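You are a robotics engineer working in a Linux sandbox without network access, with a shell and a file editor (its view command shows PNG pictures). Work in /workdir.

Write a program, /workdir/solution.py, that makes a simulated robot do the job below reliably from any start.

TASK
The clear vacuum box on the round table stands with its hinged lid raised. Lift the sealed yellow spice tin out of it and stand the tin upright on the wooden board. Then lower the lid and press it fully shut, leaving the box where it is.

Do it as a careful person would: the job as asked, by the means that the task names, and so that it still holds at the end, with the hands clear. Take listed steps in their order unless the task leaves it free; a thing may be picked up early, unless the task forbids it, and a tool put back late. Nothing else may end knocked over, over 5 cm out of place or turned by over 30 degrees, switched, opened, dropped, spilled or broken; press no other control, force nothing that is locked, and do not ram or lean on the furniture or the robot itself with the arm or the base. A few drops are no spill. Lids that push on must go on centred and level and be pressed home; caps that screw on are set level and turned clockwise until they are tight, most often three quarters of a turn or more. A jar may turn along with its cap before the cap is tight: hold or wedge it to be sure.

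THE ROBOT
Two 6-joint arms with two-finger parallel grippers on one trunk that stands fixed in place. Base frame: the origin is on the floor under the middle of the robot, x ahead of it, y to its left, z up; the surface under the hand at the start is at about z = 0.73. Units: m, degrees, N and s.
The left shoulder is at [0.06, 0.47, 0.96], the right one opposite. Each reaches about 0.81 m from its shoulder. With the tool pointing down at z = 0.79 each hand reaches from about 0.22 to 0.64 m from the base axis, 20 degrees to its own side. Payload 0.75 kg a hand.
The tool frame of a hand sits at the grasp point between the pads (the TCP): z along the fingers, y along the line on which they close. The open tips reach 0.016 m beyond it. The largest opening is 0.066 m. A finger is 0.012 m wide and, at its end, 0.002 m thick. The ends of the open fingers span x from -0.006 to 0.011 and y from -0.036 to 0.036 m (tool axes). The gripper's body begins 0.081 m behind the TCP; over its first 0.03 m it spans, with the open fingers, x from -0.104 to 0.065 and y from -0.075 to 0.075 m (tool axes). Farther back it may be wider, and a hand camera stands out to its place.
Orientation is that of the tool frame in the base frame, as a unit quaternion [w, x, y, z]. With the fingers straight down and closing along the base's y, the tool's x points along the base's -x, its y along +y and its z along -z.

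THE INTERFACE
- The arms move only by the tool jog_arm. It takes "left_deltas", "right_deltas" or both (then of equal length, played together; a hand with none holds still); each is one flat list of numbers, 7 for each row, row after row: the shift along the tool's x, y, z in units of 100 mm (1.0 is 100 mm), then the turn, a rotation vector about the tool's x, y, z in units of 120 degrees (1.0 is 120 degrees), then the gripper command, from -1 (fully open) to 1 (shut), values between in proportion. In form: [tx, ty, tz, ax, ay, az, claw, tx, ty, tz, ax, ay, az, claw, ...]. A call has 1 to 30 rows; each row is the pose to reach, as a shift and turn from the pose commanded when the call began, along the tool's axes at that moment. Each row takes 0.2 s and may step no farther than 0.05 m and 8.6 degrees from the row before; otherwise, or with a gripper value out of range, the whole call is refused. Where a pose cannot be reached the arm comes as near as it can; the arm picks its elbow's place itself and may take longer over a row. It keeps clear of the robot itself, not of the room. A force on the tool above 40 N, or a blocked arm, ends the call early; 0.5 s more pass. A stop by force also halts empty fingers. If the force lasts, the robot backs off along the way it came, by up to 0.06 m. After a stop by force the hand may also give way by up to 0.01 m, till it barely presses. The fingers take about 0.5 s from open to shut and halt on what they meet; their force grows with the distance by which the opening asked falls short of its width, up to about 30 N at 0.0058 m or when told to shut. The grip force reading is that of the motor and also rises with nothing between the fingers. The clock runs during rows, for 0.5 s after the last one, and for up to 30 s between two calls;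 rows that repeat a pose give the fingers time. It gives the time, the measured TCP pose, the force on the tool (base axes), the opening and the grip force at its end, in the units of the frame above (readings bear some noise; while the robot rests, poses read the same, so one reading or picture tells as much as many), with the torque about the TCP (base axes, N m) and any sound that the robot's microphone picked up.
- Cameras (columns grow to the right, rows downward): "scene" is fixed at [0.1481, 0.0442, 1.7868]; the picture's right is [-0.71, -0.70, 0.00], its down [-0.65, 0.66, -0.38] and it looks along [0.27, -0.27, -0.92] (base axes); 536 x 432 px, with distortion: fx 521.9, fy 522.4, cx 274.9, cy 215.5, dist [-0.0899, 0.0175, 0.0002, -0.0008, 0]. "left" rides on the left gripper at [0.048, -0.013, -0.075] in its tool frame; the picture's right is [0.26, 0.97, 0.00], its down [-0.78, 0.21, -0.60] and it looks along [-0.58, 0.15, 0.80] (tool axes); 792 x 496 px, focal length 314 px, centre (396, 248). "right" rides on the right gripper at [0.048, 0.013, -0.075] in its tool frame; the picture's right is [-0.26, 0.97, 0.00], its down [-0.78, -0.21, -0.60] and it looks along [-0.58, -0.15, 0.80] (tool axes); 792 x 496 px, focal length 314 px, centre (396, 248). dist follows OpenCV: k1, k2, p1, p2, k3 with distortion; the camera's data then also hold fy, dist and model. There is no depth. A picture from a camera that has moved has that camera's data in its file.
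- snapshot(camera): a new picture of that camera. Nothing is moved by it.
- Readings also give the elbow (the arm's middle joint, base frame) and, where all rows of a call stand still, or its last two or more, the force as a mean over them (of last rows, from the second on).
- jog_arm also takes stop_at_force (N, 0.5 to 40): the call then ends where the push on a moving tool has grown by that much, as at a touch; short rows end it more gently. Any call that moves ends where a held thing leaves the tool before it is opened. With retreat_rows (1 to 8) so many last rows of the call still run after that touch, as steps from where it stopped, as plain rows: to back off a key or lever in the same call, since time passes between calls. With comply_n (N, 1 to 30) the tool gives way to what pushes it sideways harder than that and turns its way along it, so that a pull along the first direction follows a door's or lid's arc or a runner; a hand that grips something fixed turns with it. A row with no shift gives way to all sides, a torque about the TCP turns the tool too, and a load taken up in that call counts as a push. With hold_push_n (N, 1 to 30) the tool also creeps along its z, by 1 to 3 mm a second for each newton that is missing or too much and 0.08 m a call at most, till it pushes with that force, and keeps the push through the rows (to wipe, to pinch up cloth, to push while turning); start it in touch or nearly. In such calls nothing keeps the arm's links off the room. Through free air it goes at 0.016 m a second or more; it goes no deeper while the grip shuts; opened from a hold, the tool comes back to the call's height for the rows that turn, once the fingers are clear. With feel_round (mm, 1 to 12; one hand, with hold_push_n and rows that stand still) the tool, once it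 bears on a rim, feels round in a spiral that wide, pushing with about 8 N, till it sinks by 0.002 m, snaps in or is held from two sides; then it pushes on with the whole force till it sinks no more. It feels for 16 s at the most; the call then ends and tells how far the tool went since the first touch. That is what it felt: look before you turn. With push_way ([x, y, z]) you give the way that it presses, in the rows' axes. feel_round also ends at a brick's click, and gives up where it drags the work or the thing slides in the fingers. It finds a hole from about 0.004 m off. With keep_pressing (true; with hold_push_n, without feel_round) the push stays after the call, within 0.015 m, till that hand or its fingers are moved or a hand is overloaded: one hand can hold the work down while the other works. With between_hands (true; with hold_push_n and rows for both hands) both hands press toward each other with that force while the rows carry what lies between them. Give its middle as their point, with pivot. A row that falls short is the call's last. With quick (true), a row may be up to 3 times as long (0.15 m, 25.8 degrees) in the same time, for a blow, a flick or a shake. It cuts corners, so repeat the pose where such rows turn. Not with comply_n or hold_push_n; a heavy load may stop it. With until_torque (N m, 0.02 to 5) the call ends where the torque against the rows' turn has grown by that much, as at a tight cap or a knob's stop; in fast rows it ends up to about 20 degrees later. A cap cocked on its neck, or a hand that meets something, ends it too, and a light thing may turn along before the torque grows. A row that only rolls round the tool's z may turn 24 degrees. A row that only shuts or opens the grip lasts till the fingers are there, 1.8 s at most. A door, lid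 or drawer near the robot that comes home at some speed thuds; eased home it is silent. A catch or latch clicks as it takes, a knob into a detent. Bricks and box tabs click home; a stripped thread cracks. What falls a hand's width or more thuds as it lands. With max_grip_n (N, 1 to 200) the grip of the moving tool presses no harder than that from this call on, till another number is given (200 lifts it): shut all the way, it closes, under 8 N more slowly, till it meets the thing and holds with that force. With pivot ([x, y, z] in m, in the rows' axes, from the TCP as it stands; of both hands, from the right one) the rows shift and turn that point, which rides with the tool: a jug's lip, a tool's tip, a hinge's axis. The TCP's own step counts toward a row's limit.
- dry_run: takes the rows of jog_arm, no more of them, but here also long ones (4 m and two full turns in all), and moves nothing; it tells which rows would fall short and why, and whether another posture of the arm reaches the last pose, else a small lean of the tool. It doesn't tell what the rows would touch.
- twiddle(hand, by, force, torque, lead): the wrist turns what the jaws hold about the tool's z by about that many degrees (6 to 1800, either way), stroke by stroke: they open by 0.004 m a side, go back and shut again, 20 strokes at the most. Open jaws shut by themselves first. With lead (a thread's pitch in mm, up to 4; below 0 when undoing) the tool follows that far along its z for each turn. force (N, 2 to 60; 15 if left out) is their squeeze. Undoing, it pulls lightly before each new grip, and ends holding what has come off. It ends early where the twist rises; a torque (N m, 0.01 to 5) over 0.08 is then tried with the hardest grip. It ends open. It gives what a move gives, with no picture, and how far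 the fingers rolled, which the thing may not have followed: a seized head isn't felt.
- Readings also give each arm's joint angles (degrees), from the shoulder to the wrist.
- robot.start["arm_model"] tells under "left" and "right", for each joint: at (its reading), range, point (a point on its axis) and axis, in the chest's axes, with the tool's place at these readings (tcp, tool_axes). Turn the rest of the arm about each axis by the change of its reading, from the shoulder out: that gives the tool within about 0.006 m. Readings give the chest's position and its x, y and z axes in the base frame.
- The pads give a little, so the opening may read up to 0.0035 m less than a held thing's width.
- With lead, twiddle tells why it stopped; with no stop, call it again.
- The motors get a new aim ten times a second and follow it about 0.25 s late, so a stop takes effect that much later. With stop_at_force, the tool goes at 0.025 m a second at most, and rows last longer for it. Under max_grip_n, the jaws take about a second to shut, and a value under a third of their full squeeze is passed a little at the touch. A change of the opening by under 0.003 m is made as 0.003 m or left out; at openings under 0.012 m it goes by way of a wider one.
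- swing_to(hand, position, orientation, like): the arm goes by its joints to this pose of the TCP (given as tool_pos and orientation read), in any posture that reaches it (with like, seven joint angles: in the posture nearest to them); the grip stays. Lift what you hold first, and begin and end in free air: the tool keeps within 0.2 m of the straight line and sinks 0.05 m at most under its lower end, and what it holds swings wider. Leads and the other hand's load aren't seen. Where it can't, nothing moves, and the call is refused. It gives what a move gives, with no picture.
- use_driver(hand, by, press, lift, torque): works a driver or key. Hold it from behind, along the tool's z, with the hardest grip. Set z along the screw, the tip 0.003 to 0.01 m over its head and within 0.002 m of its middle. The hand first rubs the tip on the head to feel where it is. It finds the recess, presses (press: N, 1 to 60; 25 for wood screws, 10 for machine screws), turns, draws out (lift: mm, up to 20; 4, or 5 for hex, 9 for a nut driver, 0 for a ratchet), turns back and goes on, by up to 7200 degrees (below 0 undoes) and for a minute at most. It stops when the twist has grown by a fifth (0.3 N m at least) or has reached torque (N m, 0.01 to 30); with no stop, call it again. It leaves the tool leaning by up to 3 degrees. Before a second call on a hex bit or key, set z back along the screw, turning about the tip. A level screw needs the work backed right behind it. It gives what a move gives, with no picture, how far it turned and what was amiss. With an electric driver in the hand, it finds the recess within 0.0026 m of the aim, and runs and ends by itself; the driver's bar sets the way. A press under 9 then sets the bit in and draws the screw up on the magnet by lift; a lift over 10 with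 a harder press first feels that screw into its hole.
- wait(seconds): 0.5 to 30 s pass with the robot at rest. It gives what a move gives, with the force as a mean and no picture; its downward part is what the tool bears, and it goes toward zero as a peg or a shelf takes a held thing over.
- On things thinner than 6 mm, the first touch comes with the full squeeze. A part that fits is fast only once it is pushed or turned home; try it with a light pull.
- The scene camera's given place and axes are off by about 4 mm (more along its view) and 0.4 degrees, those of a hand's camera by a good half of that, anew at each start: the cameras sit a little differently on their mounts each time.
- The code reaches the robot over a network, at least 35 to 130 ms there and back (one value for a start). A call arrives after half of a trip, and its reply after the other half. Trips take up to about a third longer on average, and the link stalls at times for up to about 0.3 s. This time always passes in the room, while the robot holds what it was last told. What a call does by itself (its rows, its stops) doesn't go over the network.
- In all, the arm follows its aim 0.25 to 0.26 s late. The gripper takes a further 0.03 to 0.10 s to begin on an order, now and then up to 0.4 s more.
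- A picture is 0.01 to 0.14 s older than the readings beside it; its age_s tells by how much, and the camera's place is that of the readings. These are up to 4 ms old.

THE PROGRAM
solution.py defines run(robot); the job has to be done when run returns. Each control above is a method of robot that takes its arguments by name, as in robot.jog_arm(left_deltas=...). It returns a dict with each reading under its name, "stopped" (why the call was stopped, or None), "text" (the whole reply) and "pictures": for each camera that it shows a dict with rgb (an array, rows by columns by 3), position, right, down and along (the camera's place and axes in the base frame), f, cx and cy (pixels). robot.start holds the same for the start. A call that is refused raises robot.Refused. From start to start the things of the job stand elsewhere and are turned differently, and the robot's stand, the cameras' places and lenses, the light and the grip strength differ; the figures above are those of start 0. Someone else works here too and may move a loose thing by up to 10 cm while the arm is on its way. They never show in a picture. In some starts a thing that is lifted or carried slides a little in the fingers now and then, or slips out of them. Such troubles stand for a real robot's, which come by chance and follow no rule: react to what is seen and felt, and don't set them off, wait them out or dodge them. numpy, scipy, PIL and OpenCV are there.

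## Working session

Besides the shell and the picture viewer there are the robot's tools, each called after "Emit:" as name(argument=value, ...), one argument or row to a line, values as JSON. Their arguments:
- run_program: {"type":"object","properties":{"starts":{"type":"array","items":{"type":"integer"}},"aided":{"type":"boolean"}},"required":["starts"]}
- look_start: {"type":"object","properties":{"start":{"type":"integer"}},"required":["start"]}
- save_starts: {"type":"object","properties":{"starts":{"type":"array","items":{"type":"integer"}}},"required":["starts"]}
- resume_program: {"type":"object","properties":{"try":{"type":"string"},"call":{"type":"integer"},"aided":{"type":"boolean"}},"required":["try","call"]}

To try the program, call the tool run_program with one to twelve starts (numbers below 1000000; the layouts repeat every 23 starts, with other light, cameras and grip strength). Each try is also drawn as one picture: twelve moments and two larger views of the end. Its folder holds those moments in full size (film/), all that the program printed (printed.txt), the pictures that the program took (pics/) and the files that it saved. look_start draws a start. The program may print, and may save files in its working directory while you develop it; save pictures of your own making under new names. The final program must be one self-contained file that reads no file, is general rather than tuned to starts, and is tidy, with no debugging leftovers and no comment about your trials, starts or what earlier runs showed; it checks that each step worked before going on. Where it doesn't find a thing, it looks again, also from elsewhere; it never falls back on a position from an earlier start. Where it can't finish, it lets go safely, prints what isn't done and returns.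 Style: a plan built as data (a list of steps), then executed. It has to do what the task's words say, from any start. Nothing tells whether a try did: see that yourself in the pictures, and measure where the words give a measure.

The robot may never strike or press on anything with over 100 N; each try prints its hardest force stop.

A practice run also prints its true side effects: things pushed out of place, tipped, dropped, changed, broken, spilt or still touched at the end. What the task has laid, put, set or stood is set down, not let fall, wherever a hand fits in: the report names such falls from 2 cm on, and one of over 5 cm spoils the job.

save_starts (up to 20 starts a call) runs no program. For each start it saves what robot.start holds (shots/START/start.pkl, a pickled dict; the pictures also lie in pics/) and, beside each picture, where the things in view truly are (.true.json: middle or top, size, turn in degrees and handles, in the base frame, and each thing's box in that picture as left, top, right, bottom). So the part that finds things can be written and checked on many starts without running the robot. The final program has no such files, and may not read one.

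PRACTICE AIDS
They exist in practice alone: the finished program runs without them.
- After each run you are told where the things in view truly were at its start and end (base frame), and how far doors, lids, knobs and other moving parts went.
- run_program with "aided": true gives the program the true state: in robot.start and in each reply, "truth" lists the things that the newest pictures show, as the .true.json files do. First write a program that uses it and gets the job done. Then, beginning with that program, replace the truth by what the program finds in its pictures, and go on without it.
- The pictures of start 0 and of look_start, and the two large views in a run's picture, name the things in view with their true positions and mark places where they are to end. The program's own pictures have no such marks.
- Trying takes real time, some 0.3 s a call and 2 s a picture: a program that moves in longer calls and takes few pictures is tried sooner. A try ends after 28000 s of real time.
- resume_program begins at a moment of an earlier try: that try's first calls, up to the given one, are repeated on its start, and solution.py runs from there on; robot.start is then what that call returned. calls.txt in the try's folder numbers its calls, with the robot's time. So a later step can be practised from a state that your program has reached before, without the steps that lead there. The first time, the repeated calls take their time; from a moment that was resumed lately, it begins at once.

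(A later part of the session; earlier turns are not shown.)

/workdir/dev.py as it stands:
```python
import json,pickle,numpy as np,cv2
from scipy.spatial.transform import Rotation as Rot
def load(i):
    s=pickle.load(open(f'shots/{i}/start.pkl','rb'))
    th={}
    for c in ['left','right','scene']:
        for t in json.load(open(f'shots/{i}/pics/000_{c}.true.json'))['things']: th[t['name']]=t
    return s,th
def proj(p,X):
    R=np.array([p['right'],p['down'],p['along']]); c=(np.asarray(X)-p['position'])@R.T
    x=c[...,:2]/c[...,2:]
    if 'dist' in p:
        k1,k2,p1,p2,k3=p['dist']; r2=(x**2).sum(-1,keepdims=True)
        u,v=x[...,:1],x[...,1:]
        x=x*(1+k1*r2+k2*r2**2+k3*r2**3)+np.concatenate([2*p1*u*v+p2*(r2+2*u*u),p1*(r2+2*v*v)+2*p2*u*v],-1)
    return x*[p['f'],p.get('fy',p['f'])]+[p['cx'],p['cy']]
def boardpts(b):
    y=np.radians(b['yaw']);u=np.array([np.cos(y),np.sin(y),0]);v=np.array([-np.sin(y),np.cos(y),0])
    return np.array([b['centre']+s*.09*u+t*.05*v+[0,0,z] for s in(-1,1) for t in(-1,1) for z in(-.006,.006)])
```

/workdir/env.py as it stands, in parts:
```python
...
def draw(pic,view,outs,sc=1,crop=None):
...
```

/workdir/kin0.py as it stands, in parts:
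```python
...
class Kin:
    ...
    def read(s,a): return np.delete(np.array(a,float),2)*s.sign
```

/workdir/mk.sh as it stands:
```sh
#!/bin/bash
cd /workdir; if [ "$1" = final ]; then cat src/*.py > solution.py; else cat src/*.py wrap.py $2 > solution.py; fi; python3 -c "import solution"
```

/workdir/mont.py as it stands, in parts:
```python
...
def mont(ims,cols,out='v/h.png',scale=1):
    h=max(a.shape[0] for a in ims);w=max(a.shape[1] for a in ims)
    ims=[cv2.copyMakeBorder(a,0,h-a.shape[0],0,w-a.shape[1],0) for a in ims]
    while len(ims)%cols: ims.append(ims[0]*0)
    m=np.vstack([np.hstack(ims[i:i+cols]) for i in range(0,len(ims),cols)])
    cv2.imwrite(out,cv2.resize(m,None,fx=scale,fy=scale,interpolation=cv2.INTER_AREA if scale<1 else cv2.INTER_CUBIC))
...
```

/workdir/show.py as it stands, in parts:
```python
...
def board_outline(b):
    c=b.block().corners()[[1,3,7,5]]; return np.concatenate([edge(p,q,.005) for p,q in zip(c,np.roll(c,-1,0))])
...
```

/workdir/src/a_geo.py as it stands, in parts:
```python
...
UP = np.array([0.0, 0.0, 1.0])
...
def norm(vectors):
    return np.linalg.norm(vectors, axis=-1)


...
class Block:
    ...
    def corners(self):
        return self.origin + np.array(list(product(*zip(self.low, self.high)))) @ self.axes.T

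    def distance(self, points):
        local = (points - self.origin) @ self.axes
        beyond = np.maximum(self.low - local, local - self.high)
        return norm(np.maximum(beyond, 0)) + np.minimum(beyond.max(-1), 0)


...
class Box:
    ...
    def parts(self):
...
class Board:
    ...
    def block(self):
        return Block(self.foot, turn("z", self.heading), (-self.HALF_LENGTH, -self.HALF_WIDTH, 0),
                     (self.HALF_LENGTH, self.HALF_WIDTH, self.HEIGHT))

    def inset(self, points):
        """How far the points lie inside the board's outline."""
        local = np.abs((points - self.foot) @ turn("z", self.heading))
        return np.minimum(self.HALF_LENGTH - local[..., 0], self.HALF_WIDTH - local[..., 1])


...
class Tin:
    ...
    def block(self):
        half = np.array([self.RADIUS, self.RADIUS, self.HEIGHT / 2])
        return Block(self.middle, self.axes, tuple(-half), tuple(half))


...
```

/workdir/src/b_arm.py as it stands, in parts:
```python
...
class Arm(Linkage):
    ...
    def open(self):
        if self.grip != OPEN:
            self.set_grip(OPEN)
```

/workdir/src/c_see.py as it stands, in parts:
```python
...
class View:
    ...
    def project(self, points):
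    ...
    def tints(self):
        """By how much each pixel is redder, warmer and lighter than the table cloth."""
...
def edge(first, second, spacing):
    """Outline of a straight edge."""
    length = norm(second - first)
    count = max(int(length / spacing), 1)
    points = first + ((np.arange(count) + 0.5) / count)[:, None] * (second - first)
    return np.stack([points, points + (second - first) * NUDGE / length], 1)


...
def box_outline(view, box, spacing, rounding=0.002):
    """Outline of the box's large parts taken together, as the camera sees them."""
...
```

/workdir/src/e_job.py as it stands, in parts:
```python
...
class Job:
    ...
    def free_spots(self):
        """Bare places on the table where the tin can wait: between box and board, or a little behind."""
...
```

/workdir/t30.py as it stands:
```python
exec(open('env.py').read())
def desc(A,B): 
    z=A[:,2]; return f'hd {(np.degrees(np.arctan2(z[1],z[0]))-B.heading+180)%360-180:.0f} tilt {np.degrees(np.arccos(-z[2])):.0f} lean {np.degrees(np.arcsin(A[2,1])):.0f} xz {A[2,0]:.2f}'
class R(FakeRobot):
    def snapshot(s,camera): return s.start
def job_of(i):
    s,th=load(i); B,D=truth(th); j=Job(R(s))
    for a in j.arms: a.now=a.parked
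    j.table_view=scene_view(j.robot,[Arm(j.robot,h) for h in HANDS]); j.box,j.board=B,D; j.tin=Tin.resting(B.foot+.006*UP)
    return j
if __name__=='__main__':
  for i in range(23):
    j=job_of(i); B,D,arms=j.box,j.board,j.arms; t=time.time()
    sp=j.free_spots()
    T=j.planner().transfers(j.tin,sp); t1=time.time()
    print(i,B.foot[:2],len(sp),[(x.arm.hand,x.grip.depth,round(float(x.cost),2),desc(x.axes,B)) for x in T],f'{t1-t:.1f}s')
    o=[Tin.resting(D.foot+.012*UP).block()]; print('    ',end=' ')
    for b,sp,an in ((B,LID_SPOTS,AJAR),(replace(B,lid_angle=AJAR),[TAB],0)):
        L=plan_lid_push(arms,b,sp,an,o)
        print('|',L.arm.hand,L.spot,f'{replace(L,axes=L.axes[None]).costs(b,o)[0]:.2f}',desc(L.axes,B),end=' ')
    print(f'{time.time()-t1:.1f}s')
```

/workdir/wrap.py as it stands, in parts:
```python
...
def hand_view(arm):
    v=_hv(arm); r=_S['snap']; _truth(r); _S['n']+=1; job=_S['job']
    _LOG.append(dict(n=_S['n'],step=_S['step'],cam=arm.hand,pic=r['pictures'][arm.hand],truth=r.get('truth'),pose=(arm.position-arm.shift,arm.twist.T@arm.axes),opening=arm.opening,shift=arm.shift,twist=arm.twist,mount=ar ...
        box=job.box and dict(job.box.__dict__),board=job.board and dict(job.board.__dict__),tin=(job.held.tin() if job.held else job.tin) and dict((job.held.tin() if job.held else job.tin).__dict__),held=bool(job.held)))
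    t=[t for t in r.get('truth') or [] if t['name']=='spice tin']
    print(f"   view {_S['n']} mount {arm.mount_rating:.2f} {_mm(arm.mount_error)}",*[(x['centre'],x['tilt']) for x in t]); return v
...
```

```bash
cd /workdir && cat mont.py && cat > t31.py <<'EOF'
exec(open('t30.py').read().split("if __name__")[0])
ims=[]
for i in map(int,sys.argv[1:]):
    j=job_of(i); v=j.table_view; s=j.robot.start
    im=draw(s['pictures']['scene'],v,[box_outline(v,j.box,.01),board_outline(j.board)])
    bare=norm(np.moveaxis(v.tints[:2],0,-1))<.2
    im[~bare]=(im[~bare]*[.6,.6,.6]).astype('uint8')
    between=j.board.foot-j.box.foot; behind=np.cross(between,UP)/norm(between); behind*=np.sign(behind@j.box.foot)
    for sh in np.arange(.3,1,.05):
        for d in np.arange(0,.15,.02):
            p=j.box.foot+sh*between+d*behind
            ok=min(b.distance(p+.03*UP) for b in j.box.parts().values())>.09 and j.board.inset(p)<-.05
            cv2.circle(im,tuple(v.project(p).astype(int)),1,(255,0,0) if ok else (0,0,0),-1)
    for p in j.free_spots(): cv2.circle(im,tuple(v.project(p).astype(int)),5,(0,255,255),1)
    cv2.putText(im,str(i),(5,20),0,.6,(255,255,255),2); ims.append(im)
mont(ims,3)
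EOF
python3 t31.py 2 3 5 10 11 12 14 18 0
```

```text
import sys,cv2,numpy as np
def mont(ims,cols,out='v/h.png',scale=1):
    h=max(a.shape[0] for a in ims);w=max(a.shape[1] for a in ims)
    ims=[cv2.copyMakeBorder(a,0,h-a.shape[0],0,w-a.shape[1],0) for a in ims]
    while len(ims)%cols: ims.append(ims[0]*0)
    m=np.vstack([np.hstack(ims[i:i+cols]) for i in range(0,len(ims),cols)])
    cv2.imwrite(out,cv2.resize(m,None,fx=scale,fy=scale,interpolation=cv2.INTER_AREA if scale<1 else cv2.INTER_CUBIC))
if __name__=='__main__':
    mont([cv2.imread(f) for f in sys.argv[3:]],int(sys.argv[1]),scale=float(sys.argv[2]))Traceback (most recent call last):
  File "/workdir/t31.py", line 5, in <module>
    im=draw(s['pictures']['scene'],v,[box_outline(v,j.box,.01),board_outline(j.board)])
                                                               ^^^^^^^^^^^^^
NameError: name 'board_outline' is not defined. Did you mean: 'box_outline'?
```

View /workdir/v/h.png

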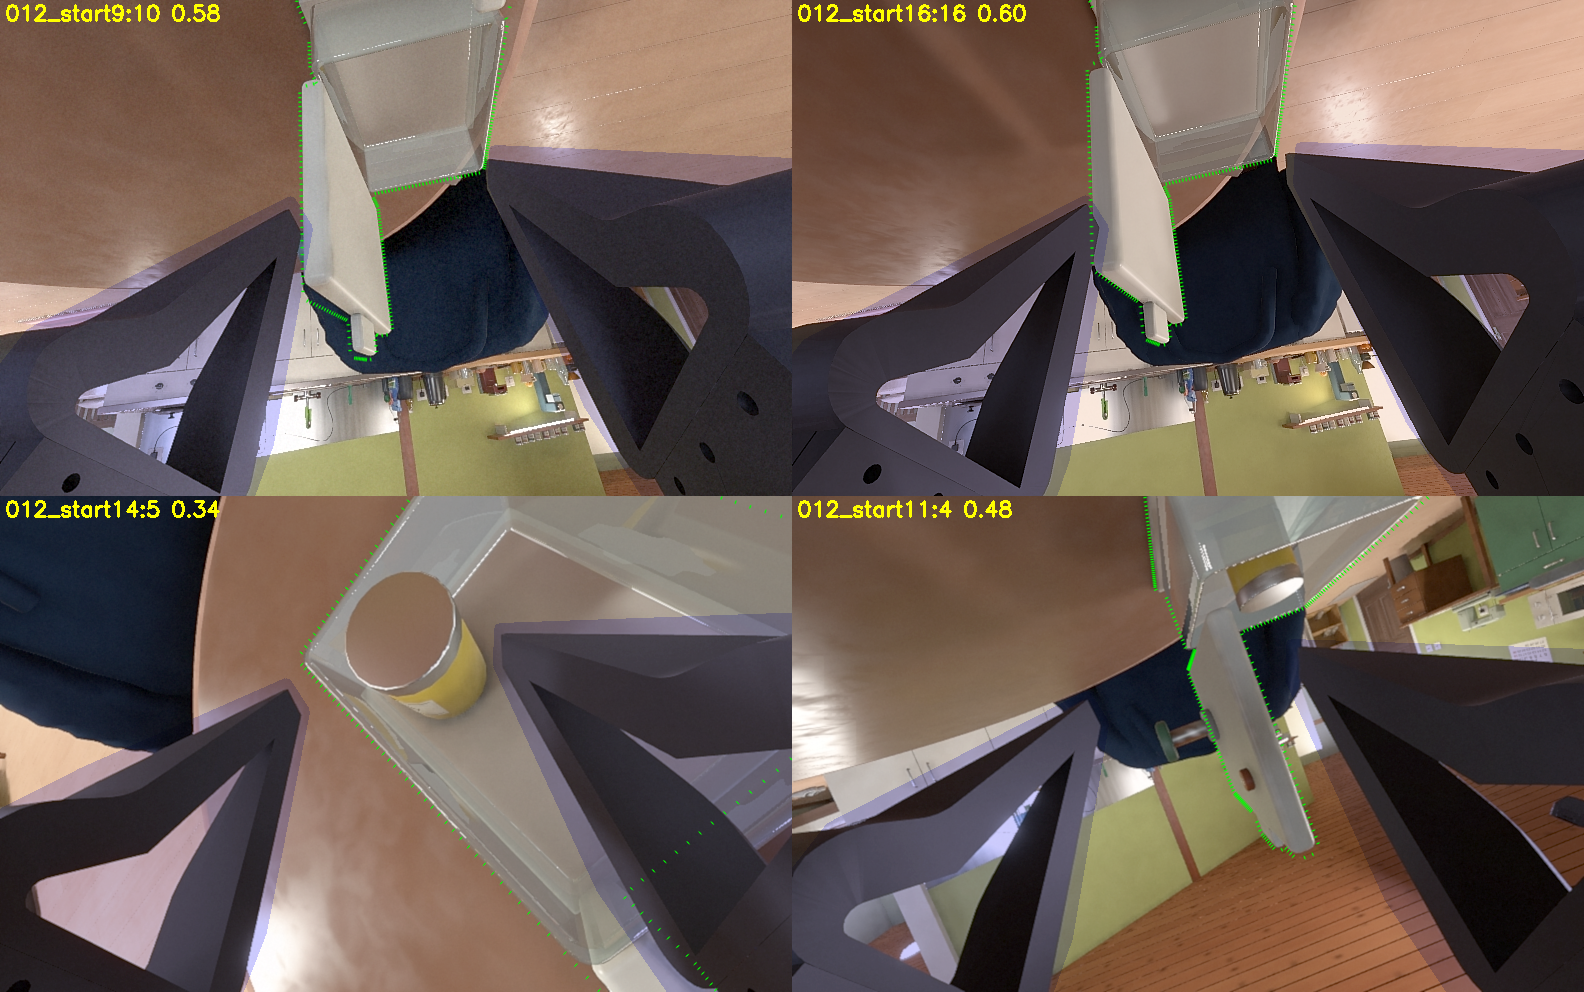

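```bash
cd /workdir && cat >> env.py <<'EOF'
def board_outline(b):
    c=b.block().corners()[[1,3,7,5]]; return np.concatenate([edge(p,q,.005) for p,q in zip(c,np.roll(c,-1,0))])
EOF
python3 t31.py 2 3 5 10 11 12 14 18 0
```

```text
(no output)
```

View /workdir/v/h.png

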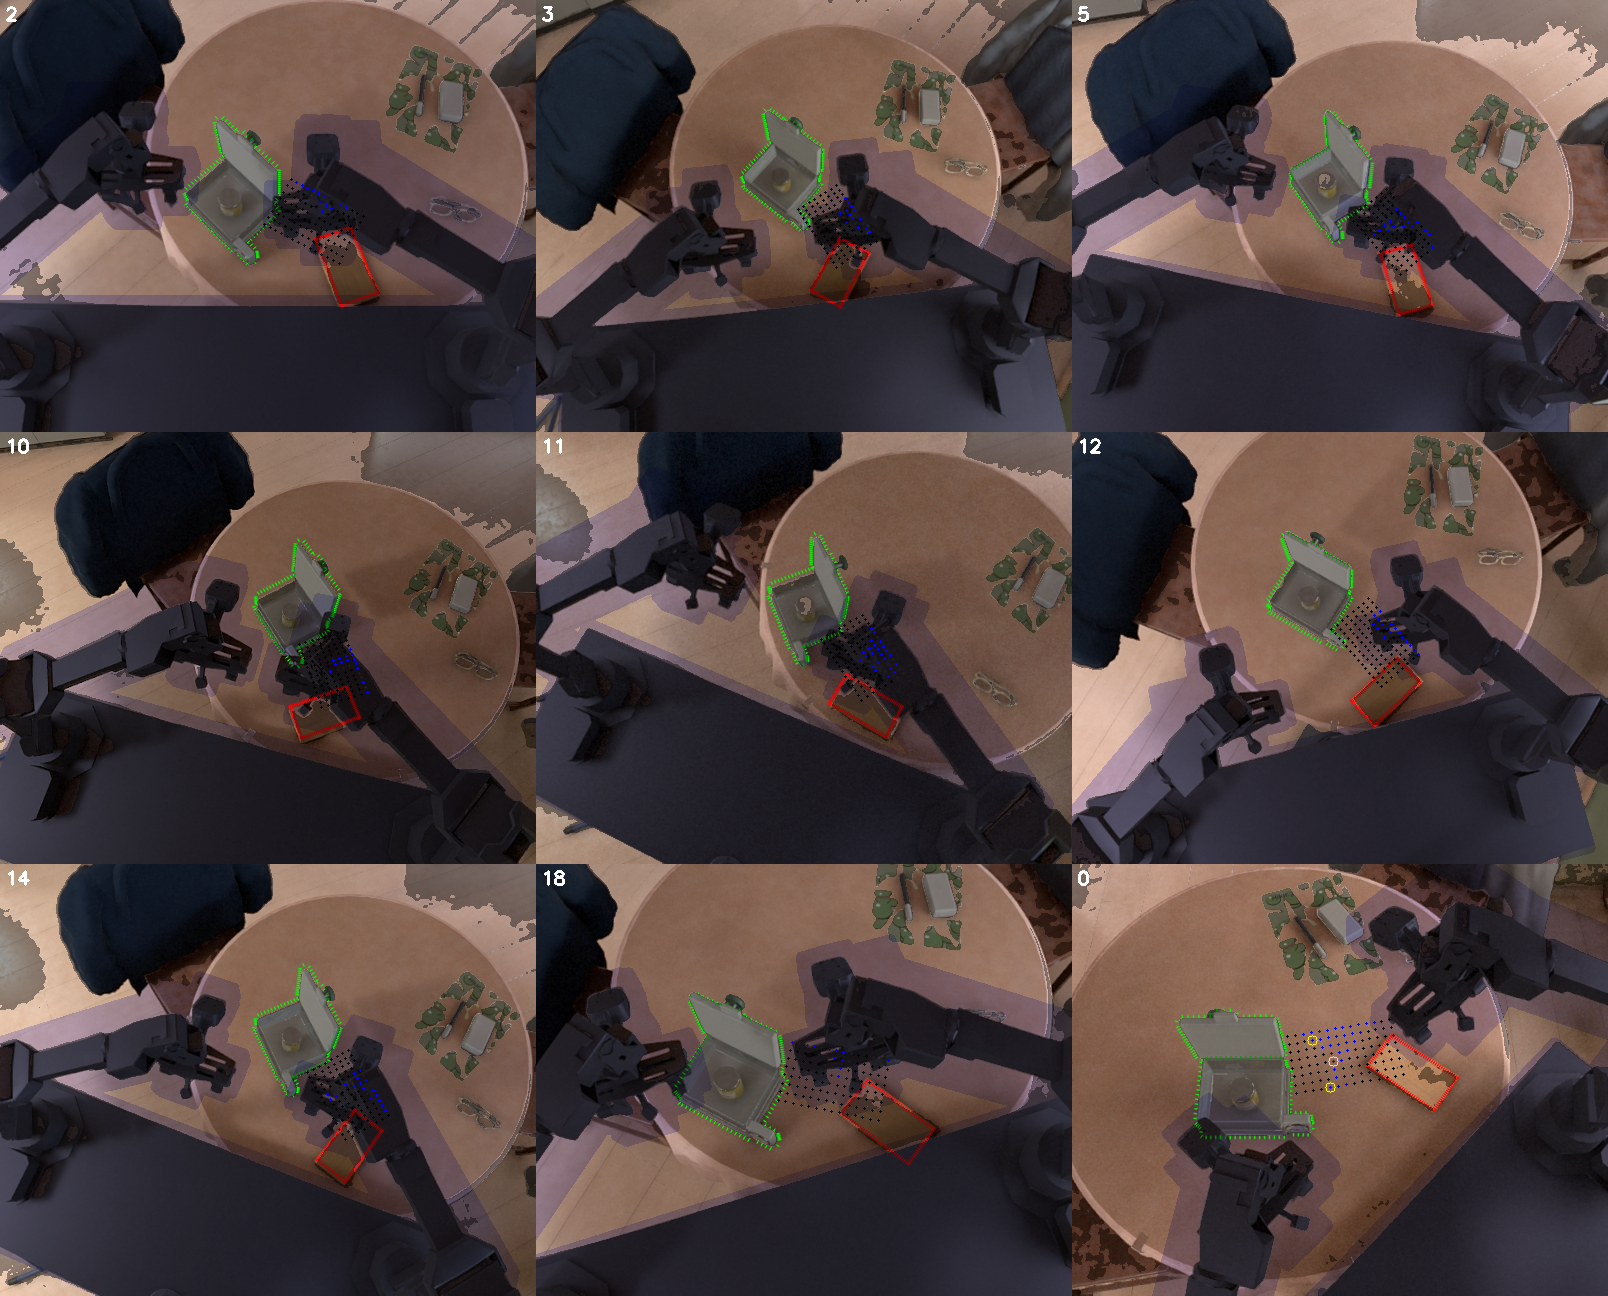

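```bash
cd /workdir && ./mk.sh dev
```

```text
(no output)
```

Emit:
run_program(
  starts=[7,8,11,14,5,10],
  aided=true,
)

```text
start 7: the program ran to its end; ended at 296 s after 127 calls; force stops 0; side effects: none; picture: runs/013_start7/film.png
truly, at the start (base frame, m): spice tin middle [0.45, -0.016, 0.771], turned -135.0 degrees; cheese board middle [0.319, -0.272, 0.736], turned 157.0 degrees; vacuum box lid middle [0.499, -0.064, 0.899], turned to 90.0 degrees (shut 0.0, open 90.0); vacuum box pump middle [0.56, -0.069, 0.887], slid to -0.0 (shut 0.0, open 0.028); vacuum box middle [0.433, -0.034, 0.767], turned -135.0 degrees
truly, at the end (base frame, m): spice tin middle [0.329, -0.266, 0.777], turned 167.0 degrees; cheese board middle [0.319, -0.272, 0.736], turned 157.0 degrees; vacuum box lid middle [0.45, -0.015, 0.814], turned to -0.0 degrees (shut 0.0, open 90.0); vacuum box air key middle [0.394, -0.03, 0.825], slid to -0.0 (shut 0.0, open 0.003); vacuum box pump middle [0.486, 0.005, 0.862], slid to -0.0 (shut 0.0, open 0.028); vacuum box middle [0.433, -0.034, 0.767], turned -135.0 degrees
truly, parts that move: vacuum box lid turns from 0 (shut) to 90 (open) degrees: 90 at the start, -0 to 90 on the way, -0 at the end; vacuum box pump slides from 0 (shut) to 28 (open) mm: -0 at the start, -0 to -0 on the way, -0 at the end; vacuum box air key slides from 0 (shut) to 3 (open) mm: -0 at the start, -0 to -0 on the way, -0 at the end
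Planning anew after: lift the tin: stopped in row 7 (right hand): the held thing left the tool; the commanded pose is now the measured one
Planning anew after: lift the tin: stopped in row 7 (right hand): the held thing left the tool; the commanded pose is now the measured one
The tin stands on the board and the lid is shut.

start 8: the program ran to its end; ended at 463 s after 228 calls; force stops 1, the hardest at 40 N; side effects: canister was pushed out of place; picture: runs/013_start8/film.png
truly, at the start (base frame, m): spice tin middle [0.436, 0.3, 0.771], turned -90.0 degrees; cheese board middle [0.378, -0.045, 0.736], turned -162.0 degrees; vacuum box lid middle [0.503, 0.301, 0.899], turned to 90.0 degrees (shut 0.0, open 90.0); vacuum box pump middle [0.551, 0.34, 0.887], slid to -0.0 (shut 0.0, open 0.028); vacuum box middle [0.436, 0.275, 0.767], turned -90.0 degrees
truly, at the end (base frame, m): spice tin middle [0.38, -0.028, 0.777], turned -78.0 degrees; cheese board middle [0.378, -0.045, 0.736], turned -162.0 degrees; vacuum box lid middle [0.522, 0.378, 0.898], turned to 89.3 degrees (shut 0.0, open 90.0)
truly, parts that move: vacuum box lid turns from 0 (shut) to 90 (open) degrees: 90 at the start, 89.3 to 90 on the way, 89.3 at the end; vacuum box pump slides from 0 (shut) to 28 (open) mm: -0 at the start, -0 to -0 on the way, -0 at the end
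Planning anew after: reach for the tin: the tin is not as it was planned for
Planning anew after: reach for the tin: the fingers do not get round the tin
Planning anew after: reach for the tin: the tin is not as it was planned for
Planning anew after: reach for the tin: the tin is not as it was planned for
Planning anew after: reach for the tin: the fingers do not get round the tin
Planning anew after: reach for the tin: the tin is not as it was planned for
Planning anew after: reach for the tin: the fingers do not get round the tin
Planning anew after: reach for the tin: the tin is not as it was planned for
Planning anew after: reach for the tin: stopped in row 4 (left hand): the force on the tool passed its limit at 40 N (the readings are from after the stop); the commanded pose is now the measured one
Planning anew after: carry the tin: the board has moved
Planning anew after: carry the tin: the board has moved
Planning anew after: carry the tin: the board has moved
Planning anew after: carry the tin: the board has moved
Planning anew after: carry the tin: the board has moved
Planning anew after: carry the tin: the board has moved
Planning anew after: carry the tin: the board has moved
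Planning anew after: carry the tin: the board has moved
Planning anew after: carry the tin: the board has moved
Planning anew after: carry the tin: the board has moved
Planning anew after: carry the tin: the board has moved
Planning anew after: carry the tin: the board has moved
Planning anew after: carry the tin: the board has moved
Planning anew after: carry the tin: the board has moved
Not done: the tin does not stand on the board.
Not done: the lid is not shut.

start 11: the program ran to its end; ended at 166 s after 72 calls; force stops 0; side effects: none; picture: runs/013_start11/film.png
truly, at the start (base frame, m): spice tin middle [0.469, 0.096, 0.771], turned -135.0 degrees; cheese board middle [0.288, -0.163, 0.736], turned 82.0 degrees; vacuum box lid middle [0.518, 0.049, 0.899], turned to 90.0 degrees (shut 0.0, open 90.0); vacuum box pump middle [0.579, 0.043, 0.887], slid to -0.0 (shut 0.0, open 0.028); vacuum box middle [0.452, 0.079, 0.767], turned -135.0 degrees
truly, at the end (base frame, m): spice tin middle [0.295, -0.157, 0.777], turned -161.0 degrees; cheese board middle [0.288, -0.163, 0.736], turned 82.0 degrees; vacuum box lid middle [0.469, 0.098, 0.814], turned to -0.0 degrees (shut 0.0, open 90.0)
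truly, parts that move: vacuum box lid turns from 0 (shut) to 90 (open) degrees: 90 at the start, -0 to 90 on the way, -0 at the end; vacuum box pump slides from 0 (shut) to 28 (open) mm: -0 at the start, -0 to -0 on the way, -0 at the end; vacuum box air key slides from 0 (shut) to 3 (open) mm: -0 at the start, -0 to -0 on the way, -0 at the end
The tin stands on the board and the lid is shut.

start 14: the program ran to its end; ended at 1053 s after 427 calls; force stops 0; side effects: none; picture: runs/013_start14/film.png
truly, at the start (base frame, m): spice tin middle [0.53, -0.035, 0.771], turned -135.0 degrees; cheese board middle [0.308, -0.286, 0.736], turned -18.0 degrees; vacuum box lid middle [0.578, -0.083, 0.899], turned to 90.0 degrees (shut 0.0, open 90.0); vacuum box pump middle [0.64, -0.088, 0.887], slid to -0.0 (shut 0.0, open 0.028); vacuum box middle [0.513, -0.053, 0.767], turned -135.0 degrees
truly, at the end (base frame, m): spice tin middle [0.304, -0.28, 0.777], turned 165.0 degrees; cheese board middle [0.308, -0.286, 0.736], turned -18.0 degrees; vacuum box lid middle [0.53, -0.034, 0.814], turned to -0.0 degrees (shut 0.0, open 90.0)
truly, parts that move: vacuum box lid turns from 0 (shut) to 90 (open) degrees: 90 at the start, -0 to 90 on the way, -0 at the end; vacuum box pump slides from 0 (shut) to 28 (open) mm: -0 at the start, -0 to -0 on the way, -0 at the end; vacuum box air key slides from 0 (shut) to 3 (open) mm: -0 at the start, -0 to -0 on the way, -0 at the end
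Planning anew after: survey the table: the board is not to be seen
Planning anew after: survey the table: the board is not to be seen
Planning anew after: survey the table: the board is not to be seen
Planning anew after: survey the table: the board is not to be seen
Planning anew after: survey the table: the board is not to be seen
Planning anew after: survey the table: the board is not to be seen
Planning anew after: survey the table: the board is not to be seen
Planning anew after: survey the table: the board is not to be seen
Planning anew after: survey the table: the board is not to be seen
Planning anew after: survey the table: the board is not to be seen
Planning anew after: survey the table: the board is not to be seen
Planning anew after: survey the table: the board is not to be seen
Planning anew after: survey the table: the board is not to be seen
Planning anew after: survey the table: the board is not to be seen
Planning anew after: survey the table: the board is not to be seen
Planning anew after: survey the table: the board is not to be seen
Planning anew after: survey the table: the board is not to be seen
Planning anew after: survey the table: the board is not to be seen
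Planning anew after: survey the table: the board is not to be seen
Planning anew after: survey the table: the board is not to be seen
Planning anew after: survey the table: the board is not to be seen

start 5: the program ran to its end; ended at 1002 s after 407 calls; force stops 0; side effects: none; picture: runs/013_start5/film.png
truly, at the start (base frame, m): spice tin middle [0.511, 0.054, 0.771], turned -135.0 degrees; cheese board middle [0.296, -0.203, 0.736], turned -154.0 degrees; vacuum box lid middle [0.559, 0.007, 0.899], turned to 90.0 degrees (shut 0.0, open 90.0); vacuum box middle [0.494, 0.037, 0.767], turned -135.0 degrees; vacuum box pump middle [0.621, 0.002, 0.887], slid to -0.0 (shut 0.0, open 0.028)
truly, at the end (base frame, m): spice tin middle [0.292, -0.204, 0.777], turned -127.0 degrees; cheese board middle [0.296, -0.203, 0.736], turned -154.0 degrees; vacuum box lid middle [0.511, 0.055, 0.814], turned to -0.0 degrees (shut 0.0, open 90.0)
truly, parts that move: vacuum box lid turns from 0 (shut) to 90 (open) degrees: 90 at the start, -0 to 90 on the way, -0 at the end; vacuum box pump slides from 0 (shut) to 28 (open) mm: -0 at the start, -0 to -0 on the way, -0 at the end; vacuum box air key slides from 0 (shut) to 3 (open) mm: -0 at the start, -0 to -0 on the way, -0 at the end
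Planning anew after: carry the tin: stopped in row 6 (left hand): the held thing left the tool; the commanded pose is now the measured one
Planning anew after: reach for the tin: the tin is not as it was planned for
Planning anew after: reach for the tin: the tin is not as it was planned for
Planning anew after: lift the tin: stopped in row 9 (left hand): the held thing left the tool; the commanded pose is now the measured one
Planning anew after: survey the table: the board is not to be seen
Planning anew after: survey the table: the board is not to be seen
Planning anew after: survey the table: the board is not to be seen
Planning anew after: survey the table: the board is not to be seen
Planning anew after: survey the table: the board is not to be seen
Planning anew after: survey the table: the board is not to be seen
Planning anew after: survey the table: the board is not to be seen
Planning anew after: survey the table: the board is not to be seen
Planning anew after: survey the table: the board is not to be seen
Planning anew after: survey the table: the board is not to be seen
Planning anew after: survey the table: the board is not to be seen
Planning anew after: survey the table: the board is not to be seen
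Planning anew after: survey the table: the board is not to be seen
Planning anew after: survey the table: the board is not to be seen
Planning anew after: survey the table: the board is not to be seen

start 10: the program ran to its end; ended at 486 s after 205 calls; force stops 1, the hardest at 40 N; side effects: none; picture: runs/013_start10/film.png
truly, at the start (base frame, m): spice tin middle [0.569, -0.003, 0.771], turned -135.0 degrees; cheese board middle [0.312, -0.165, 0.736], turned -56.0 degrees; vacuum box lid middle [0.617, -0.05, 0.899], turned to 90.0 degrees (shut 0.0, open 90.0)
truly, at the end (base frame, m): spice tin middle [0.311, -0.161, 0.777], turned -123.0 degrees; cheese board middle [0.312, -0.165, 0.736], turned -56.0 degrees; vacuum box lid middle [0.578, 0.011, 0.814], turned to -0.0 degrees (shut 0.0, open 90.0); vacuum box air key middle [0.521, -0.002, 0.825], slid to -0.0 (shut 0.0, open 0.003); vacuum box middle [0.56, -0.007, 0.767], turned -138.0 degrees; vacuum box pump middle [0.615, 0.028, 0.862], slid to -0.0 (shut 0.0, open 0.028)
truly, parts that move: vacuum box lid turns from 0 (shut) to 90 (open) degrees: 90 at the start, 0 to 90 on the way, -0 at the end; vacuum box pump slides from 0 (shut) to 28 (open) mm: -0 at the start, -0 to -0 on the way, -0 at the end; vacuum box air key slides from 0 (shut) to 3 (open) mm: -0 at the start, -0 to -0 on the way, -0 at the end
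Planning anew after: reach for the tin: the tin is not as it was planned for
Planning anew after: reach for the tin: the tin is not as it was planned for
Planning anew after: reach for the tin: stopped in row 4 (right hand): the force on the tool passed its limit at 40 N (the readings are from after the stop); the commanded pose is now the measured one
Planning anew after: reach for the tin: the tin is not as it was planned for
Planning anew after: lift the tin: stopped in row 7 (left hand): the held thing left the tool; the commanded pose is now the measured one
Planning anew after: reach for the tin: the tin is not as it was planned for
Planning anew after: reach for the tin: the tin is not as it was planned for
Planning anew after: reach for the tin: the tin is not as it was planned for
The tin stands on the board and the lid is shut.
```

```bash
cd /workdir; cut -c1-230 runs/013_start8/log.txt | grep -v '^    t=\|lag\|plan_route' | head -210
```

```text
STEP park the left arm
STEP park the right arm
STEP survey the table
   scene 1 ([0.436, 0.3, 0.771], 0)
   find_box: 0.73 [442.5, 304.7] 0.2 (0.8s)
   find_board: 0.96 [382.0, -43.0] 18.0 (0.9s)
   planning for tin in box frame [0.0, 0.0, 41.0] axis [0. 0. 1.], 3 spots
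   transfers [('left', 0.03, 0, 0.1, 'hd -0 tilt 16 lean 0 xz 0.28', [382.0, -43.0, 777.0], 0)] (2.6s)
STEP park the right arm
STEP reach for the tin
   view 2 mount 0.93 [0.9, -2.6, -1.9] ([0.436, 0.3, 0.771], 0)
   register: 90 0.70 shift [6.2, 2.3, 0.3] turn [-1.2, 0.2, 2.2] (0.9s)
   tin 0.90 [445.3, 304.1, 768.7] [0.0, 0.0, 1.0]
   view 3 mount 0.94 [0.8, -2.3, -1.6] ([0.467, 0.351, 0.771], 0)
   tin 0.96 [474.8, 351.0, 771.5] [0.0, 0.0, 1.0]
Planning anew after: reach for the tin: the tin is not as it was planned for
   planning for tin in box frame [32.5, 46.2, 41.5] axis [0. 0. 1.], 3 spots
   transfers [('left', 0.022, 0, 1.09, 'hd 40 tilt 44 lean 0 xz -0.69', [382.0, -43.0, 777.0], 0)] (12.1s)
STEP park the right arm
STEP reach for the tin
   view 4 mount 0.94 [0.8, -2.3, -1.6] ([0.467, 0.351, 0.771], 0)
   register: 90 0.72 shift [-4.1, 5.8, -4.6] turn [-0.6, 1.1, 0.2] (0.7s)
   tin 1.13 [470.8, 353.4, 774.1] [0.0, 0.0, 1.0]
   view 5 mount 0.94 [0.8, -2.3, -1.6] ([0.467, 0.351, 0.771], 0)
   tin 1.19 [473.8, 353.6, 771.0] [0.0, 0.0, 1.0]
   view 6 mount 0.94 [0.8, -2.3, -1.6] ([0.467, 0.351, 0.771], 0)
   tin 1.06 [473.3, 352.8, 771.6] [0.0, 0.0, 1.0]
   view 7 mount 0.94 [0.8, -2.3, -1.6] ([0.468, 0.356, 0.771], 0)
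   tin 1.19 [474.9, 359.2, 770.6] [0.0, 0.0, 1.0]
   view 8 mount 0.94 [0.8, -2.3, -1.6] ([0.468, 0.366, 0.771], 0)
   tin 1.20 [476.3, 368.8, 770.4] [0.0, 0.0, 1.0]
   view 9 mount 0.94 [0.8, -2.3, -1.6] ([0.47, 0.372, 0.771], 0)
   tin 1.19 [477.9, 375.2, 770.3] [0.0, 0.0, 1.0]
   view 10 mount 0.94 [0.8, -2.3, -1.6] ([0.47, 0.379, 0.771], 0)
   tin 1.19 [478.2, 381.4, 770.2] [0.0, 0.0, 1.0]
Planning anew after: reach for the tin: the fingers do not get round the tin
   planning for tin in box frame [36.0, 76.6, 40.2] axis [0. 0. 1.], 3 spots
   transfers [('left', 0.03, 0, 0.24, 'hd 10 tilt 36 lean 0 xz 0.59', [382.0, -43.0, 777.0], 0)] (6.5s)
STEP park the right arm
STEP reach for the tin
   view 11 mount 0.94 [0.8, -2.3, -1.6] ([0.47, 0.38, 0.771], 0)
   register: 90 0.87 shift [-2.3, -31.5, 1.7] turn [-0.3, -0.9, 0.8] (0.8s)
   tin 0.91 [474.2, 354.9, 769.9] [0.0, 0.0, 1.0]
Planning anew after: reach for the tin: the tin is not as it was planned for
   planning for tin in box frame [31.9, 50.1, 39.9] axis [0. 0. 1.], 3 spots
   transfers [('left', 0.022, 0, 1.74, 'hd 21 tilt 21 lean -8 xz 0.34', [382.0, -43.0, 777.0], 0)] (11.8s)
STEP park the right arm
STEP reach for the tin
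   view 12 mount 0.94 [0.8, -2.3, -1.6] ([0.47, 0.38, 0.771], 0)
   register: 90 0.77 shift [1.1, -1.6, 0.8] turn [-0.2, -1.0, -0.4] (0.7s)
   tin 0.87 [473.5, 354.6, 774.5] [0.0, 0.0, 1.0]
   view 13 mount 0.95 [0.8, -2.5, -1.8] ([0.47, 0.38, 0.771], 0)
   tin 0.85 [473.5, 352.4, 771.6] [0.0, 0.0, 1.0]
Planning anew after: reach for the tin: the tin is not as it was planned for
   planning for tin in box frame [31.2, 47.6, 41.6] axis [0. 0. 1.], 3 spots
   transfers [('left', 0.03, 0, 1.47, 'hd 45 tilt 48 lean 0 xz -0.74', [382.0, -43.0, 777.0], 0)] (13.2s)
STEP park the right arm
STEP reach for the tin
   view 14 mount 0.95 [0.8, -2.5, -1.8] ([0.47, 0.38, 0.771], 0)
   register: 90 0.70 shift [-1.9, 3.4, -2.2] turn [0.5, 1.9, 0.2] (0.8s)
   tin 1.18 [472.4, 354.1, 772.9] [0.0, 0.0, 1.0]
   view 15 mount 0.95 [0.8, -2.5, -1.8] ([0.47, 0.38, 0.771], 0)
   tin 1.16 [472.1, 351.4, 773.1] [0.0, 0.0, 1.0]
   view 16 mount 0.95 [0.8, -2.5, -1.8] ([0.47, 0.38, 0.771], 0)
   tin 1.19 [474.4, 353.4, 771.1] [0.0, 0.0, 1.0]
   view 17 mount 0.95 [0.8, -2.5, -1.8] ([0.47, 0.386, 0.771], 0)
   tin 1.14 [475.4, 359.8, 770.9] [0.0, 0.0, 1.0]
   view 18 mount 0.95 [0.8, -2.5, -1.8] ([0.472, 0.393, 0.771], 0)
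   tin 1.13 [477.2, 366.0, 770.8] [0.0, 0.0, 1.0]
   view 19 mount 0.95 [0.8, -2.5, -1.8] ([0.472, 0.4, 0.771], 0)
   tin 1.13 [477.4, 373.1, 770.7] [0.0, 0.0, 1.0]
   view 20 mount 0.95 [0.8, -2.5, -1.8] ([0.473, 0.406, 0.771], 0)
   tin 1.12 [477.9, 378.7, 770.7] [0.0, 0.0, 1.0]
Planning anew after: reach for the tin: the fingers do not get round the tin
   planning for tin in box frame [35.6, 73.9, 40.7] axis [0. 0. 1.], 3 spots
   transfers [('left', 0.03, 0, 0.26, 'hd -30 tilt 40 lean 0 xz 0.64', [382.0, -43.0, 777.0], 0)] (7.4s)
STEP park the right arm
STEP reach for the tin
   view 21 mount 0.95 [0.8, -2.5, -1.8] ([0.472, 0.408, 0.771], 0)
   register: 90 0.83 shift [6.9, -22.9, 5.6] turn [-0.1, -1.2, -0.1] (0.8s)
   tin 0.86 [475.2, 353.9, 767.9] [0.0, 0.0, 1.0]
Planning anew after: reach for the tin: the tin is not as it was planned for
   planning for tin in box frame [32.9, 49.2, 37.9] axis [0. 0. 1.], 3 spots
   transfers [('left', 0.022, 0, 1.98, 'hd 55 tilt 57 lean 16 xz -0.80', [382.0, -43.0, 777.0], 0)] (12.4s)
STEP park the right arm
STEP reach for the tin
   view 22 mount 0.95 [0.8, -2.5, -1.8] ([0.472, 0.408, 0.771], 0)
   register: 90 0.60 shift [-11.1, -2.7, -5.4] turn [0.1, 1.4, -0.9] (1.2s)
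   tin 1.22 [469.5, 350.7, 774.7] [0.0, 0.0, 1.0]
   view 23 mount 0.95 [0.8, -2.5, -1.8] ([0.472, 0.408, 0.771], 0)
   tin 1.23 [473.3, 355.2, 771.4] [0.0, 0.0, 1.0]
   view 24 mount 0.95 [0.8, -2.5, -1.8] ([0.472, 0.408, 0.771], 0)
   tin 1.24 [473.4, 355.0, 771.5] [0.0, 0.0, 1.0]
   view 25 mount 0.95 [0.8, -2.5, -1.8] ([0.472, 0.408, 0.771], 0)
   tin 1.20 [473.7, 355.3, 771.5] [0.0, 0.0, 1.0]
   view 26 mount 0.95 [0.8, -2.5, -1.8] ([0.472, 0.413, 0.771], 0)
   tin 1.12 [473.0, 360.5, 771.8] [0.0, 0.0, 1.0]
   view 27 mount 0.95 [0.8, -2.5, -1.8] ([0.471, 0.419, 0.771], 0)
   tin 1.14 [472.0, 366.1, 771.8] [0.0, 0.0, 1.0]
   view 28 mount 0.95 [0.8, -2.5, -1.8] ([0.47, 0.426, 0.771], 0)
   tin 1.16 [471.4, 373.4, 771.7] [0.0, 0.0, 1.0]
   view 29 mount 0.95 [0.8, -2.5, -1.8] ([0.469, 0.434, 0.771], 0)
   tin 1.14 [471.1, 380.6, 771.6] [0.0, 0.0, 1.0]
Planning anew after: reach for the tin: the fingers do not get round the tin
   planning for tin in box frame [28.8, 75.8, 41.6] axis [0. 0. 1.], 3 spots
   transfers [('left', 0.03, 0, 0.18, 'hd 15 tilt 36 lean 0 xz 0.59', [382.0, -43.0, 777.0], 0)] (4.0s)
STEP park the right arm
STEP reach for the tin
   view 30 mount 0.95 [0.8, -2.5, -1.8] ([0.468, 0.433, 0.771], 0)
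   register: 90 0.86 shift [4.4, -23.9, 1.9] turn [-0.5, -1.5, -2.2] (0.8s)
   tin 0.95 [473.8, 355.0, 770.9] [0.0, 0.0, 1.0]
Planning anew after: reach for the tin: the tin is not as it was planned for
   planning for tin in box frame [31.5, 50.2, 40.9] axis [0. 0. 1.], 3 spots
   transfers [('left', 0.022, 0, 1.73, 'hd 21 tilt 21 lean -8 xz 0.34', [382.0, -43.0, 777.0], 0)] (12.5s)
STEP park the right arm
STEP reach for the tin
   view 31 mount 0.95 [0.8, -2.5, -1.8] ([0.468, 0.433, 0.771], 0)
   register: 90 0.76 shift [1.9, -3.8, 0.6] turn [-0.0, -0.8, -0.3] (0.6s)
   tin 0.86 [473.3, 354.4, 774.6] [0.0, 0.0, 1.0]
   view 32 mount 0.95 [0.9, -2.5, -1.9] ([0.468, 0.433, 0.771], 0)
   tin 0.77 [472.7, 354.4, 772.3] [0.0, 0.0, 1.0]
   view 33 mount 0.95 [0.9, -2.5, -1.9] ([0.468, 0.433, 0.771], 0)
   tin 0.88 [472.4, 354.8, 771.4] [0.0, 0.0, 1.0]
   STOPPED stopped in row 4 (left hand): the force on the tool passed its limit at 40 N (the readings are from after the stop); the commanded pose is now the measured one
Planning anew after: reach for the tin: stopped in row 4 (left hand): the force on the tool passed its limit at 40 N (the readings are from after the stop); the commanded pose is now the measured one
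   planning for tin in box frame [30.0, 50.0, 41.4] axis [0. 0. 1.], 3 spots
   transfers [('left', 0.003, 0, 1.55, 'hd -34 tilt 37 lean -8 xz 0.58', [382.0, -43.0, 777.0], 0)] (13.3s)
STEP park the right arm
STEP reach for the tin
   view 34 mount 0.95 [0.9, -2.5, -1.9] ([0.483, 0.436, 0.771], 0)
   register: 90 0.87 shift [-13.2, -3.9, 1.3] turn [-0.4, -0.8, 6.5] (0.8s)
   tin 0.91 [472.6, 354.8, 769.5] [0.0, 0.0, 1.0]
   view 35 mount 0.95 [0.9, -2.5, -1.9] ([0.483, 0.436, 0.771], 0)
   tin 0.88 [471.4, 350.8, 769.3] [0.0, 0.0, 1.0]
   view 36 mount 0.95 [0.9, -2.5, -1.9] ([0.483, 0.436, 0.771], 0)
   tin 0.92 [469.5, 350.3, 770.9] [0.0, 0.0, 1.0]
   view 37 mount 0.95 [0.9, -2.5, -1.9] ([0.487, 0.436, 0.771], 0)
   tin 0.89 [473.9, 349.7, 768.9] [0.0, 0.0, 1.0]
   view 38 mount 0.95 [0.9, -2.5, -1.9] ([0.491, 0.436, 0.771], 0)
   tin 0.91 [477.7, 349.6, 768.8] [0.0, 0.0, 1.0]
STEP grip the tin
STEP lift the tin
STEP carry the tin
   scene 39 ([0.382, 0.048, 0.833], 22)
   find_board: 0.65 [382.0, -46.0] 18.0 (0.8s)
   view 40 mount 0.95 [0.9, -2.5, -1.9] ([0.382, 0.047, 0.833], 22)
   find_board: 0.54 [382.0, -127.0] 21.0 (0.8s)
Planning anew after: carry the tin: the board has moved
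STEP lift the tin
STEP carry the tin
   scene 41 ([0.384, -0.035, 0.834], 22)
   find_board: 0.10 [379.0, -49.0] 18.0 (0.7s)
Planning anew after: carry the tin: the board has moved
STEP lift the tin
STEP carry the tin
   scene 42 ([0.384, 0.042, 0.842], 21)
   find_board: 0.60 [382.0, -46.0] 18.0 (0.8s)
   view 43 mount 0.95 [0.9, -2.5, -1.9] ([0.384, 0.042, 0.842], 21)
   find_board: 0.44 [382.0, -127.0] 21.0 (0.8s)
Planning anew after: carry the tin: the board has moved
STEP lift the tin
STEP carry the tin
   scene 44 ([0.386, -0.036, 0.849], 21)
   find_board: 0.13 [379.0, -49.0] 18.0 (0.8s)
Planning anew after: carry the tin: the board has moved
STEP lift the tin
STEP carry the tin
   scene 45 ([0.384, 0.039, 0.855], 20)
   find_board: 0.60 [382.0, -46.0] 15.0 (1.0s)
   view 46 mount 0.95 [0.9, -2.5, -1.9] ([0.384, 0.039, 0.855], 20)
   find_board: 0.35 [382.0, -127.0] 21.0 (0.8s)
Planning anew after: carry the tin: the board has moved
STEP lift the tin
STEP carry the tin
   scene 47 ([0.388, -0.038, 0.856], 19)
   find_board: 0.14 [379.0, -49.0] 18.0 (0.8s)
Planning anew after: carry the tin: the board has moved
STEP lift the tin
STEP carry the tin
   scene 48 ([0.384, 0.039, 0.855], 19)
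   find_board: 0.59 [382.0, -46.0] 18.0 (0.8s)
   view 49 mount 0.95 [0.9, -2.5, -1.9] ([0.384, 0.039, 0.856], 19)
   find_board: 0.32 [385.0, -127.0] 21.0 (0.8s)
Planning anew after: carry the tin: the board has moved
STEP lift the tin
STEP carry the tin
   scene 50 ([0.392, -0.037, 0.861], 20)
   find_board: 0.19 [379.0, -46.0] 18.0 (0.8s)
Planning anew after: carry the tin: the board has moved
STEP lift the tin
STEP carry the tin
   scene 51 ([0.384, 0.042, 0.856], 19)
   find_board: 0.62 [382.0, -46.0] 15.0 (0.8s)
   view 52 mount 0.95 [0.9, -2.5, -1.9] ([0.384, 0.042, 0.856], 19)
   find_board: 0.35 [385.0, -127.0] 21.0 (0.8s)
Planning anew after: carry the tin: the board has moved
STEP lift the tin
STEP carry the tin
   scene 53 ([0.39, -0.039, 0.861], 20)
   find_board: 0.16 [379.0, -46.0] 18.0 (0.7s)
Planning anew after: carry the tin: the board has moved
STEP lift the tin
STEP carry the tin
   scene 54 ([0.385, 0.042, 0.856], 19)
   find_board: 0.62 [382.0, -46.0] 15.0 (0.8s)
   view 55 mount 0.95 [0.9, -2.5, -1.9] ([0.385, 0.043, 0.856], 19)
   find_board: 0.35 [385.0, -127.0] 21.0 (0.8s)
Planning anew after: carry the tin: the board has moved
STEP lift the tin
STEP carry the tin
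```

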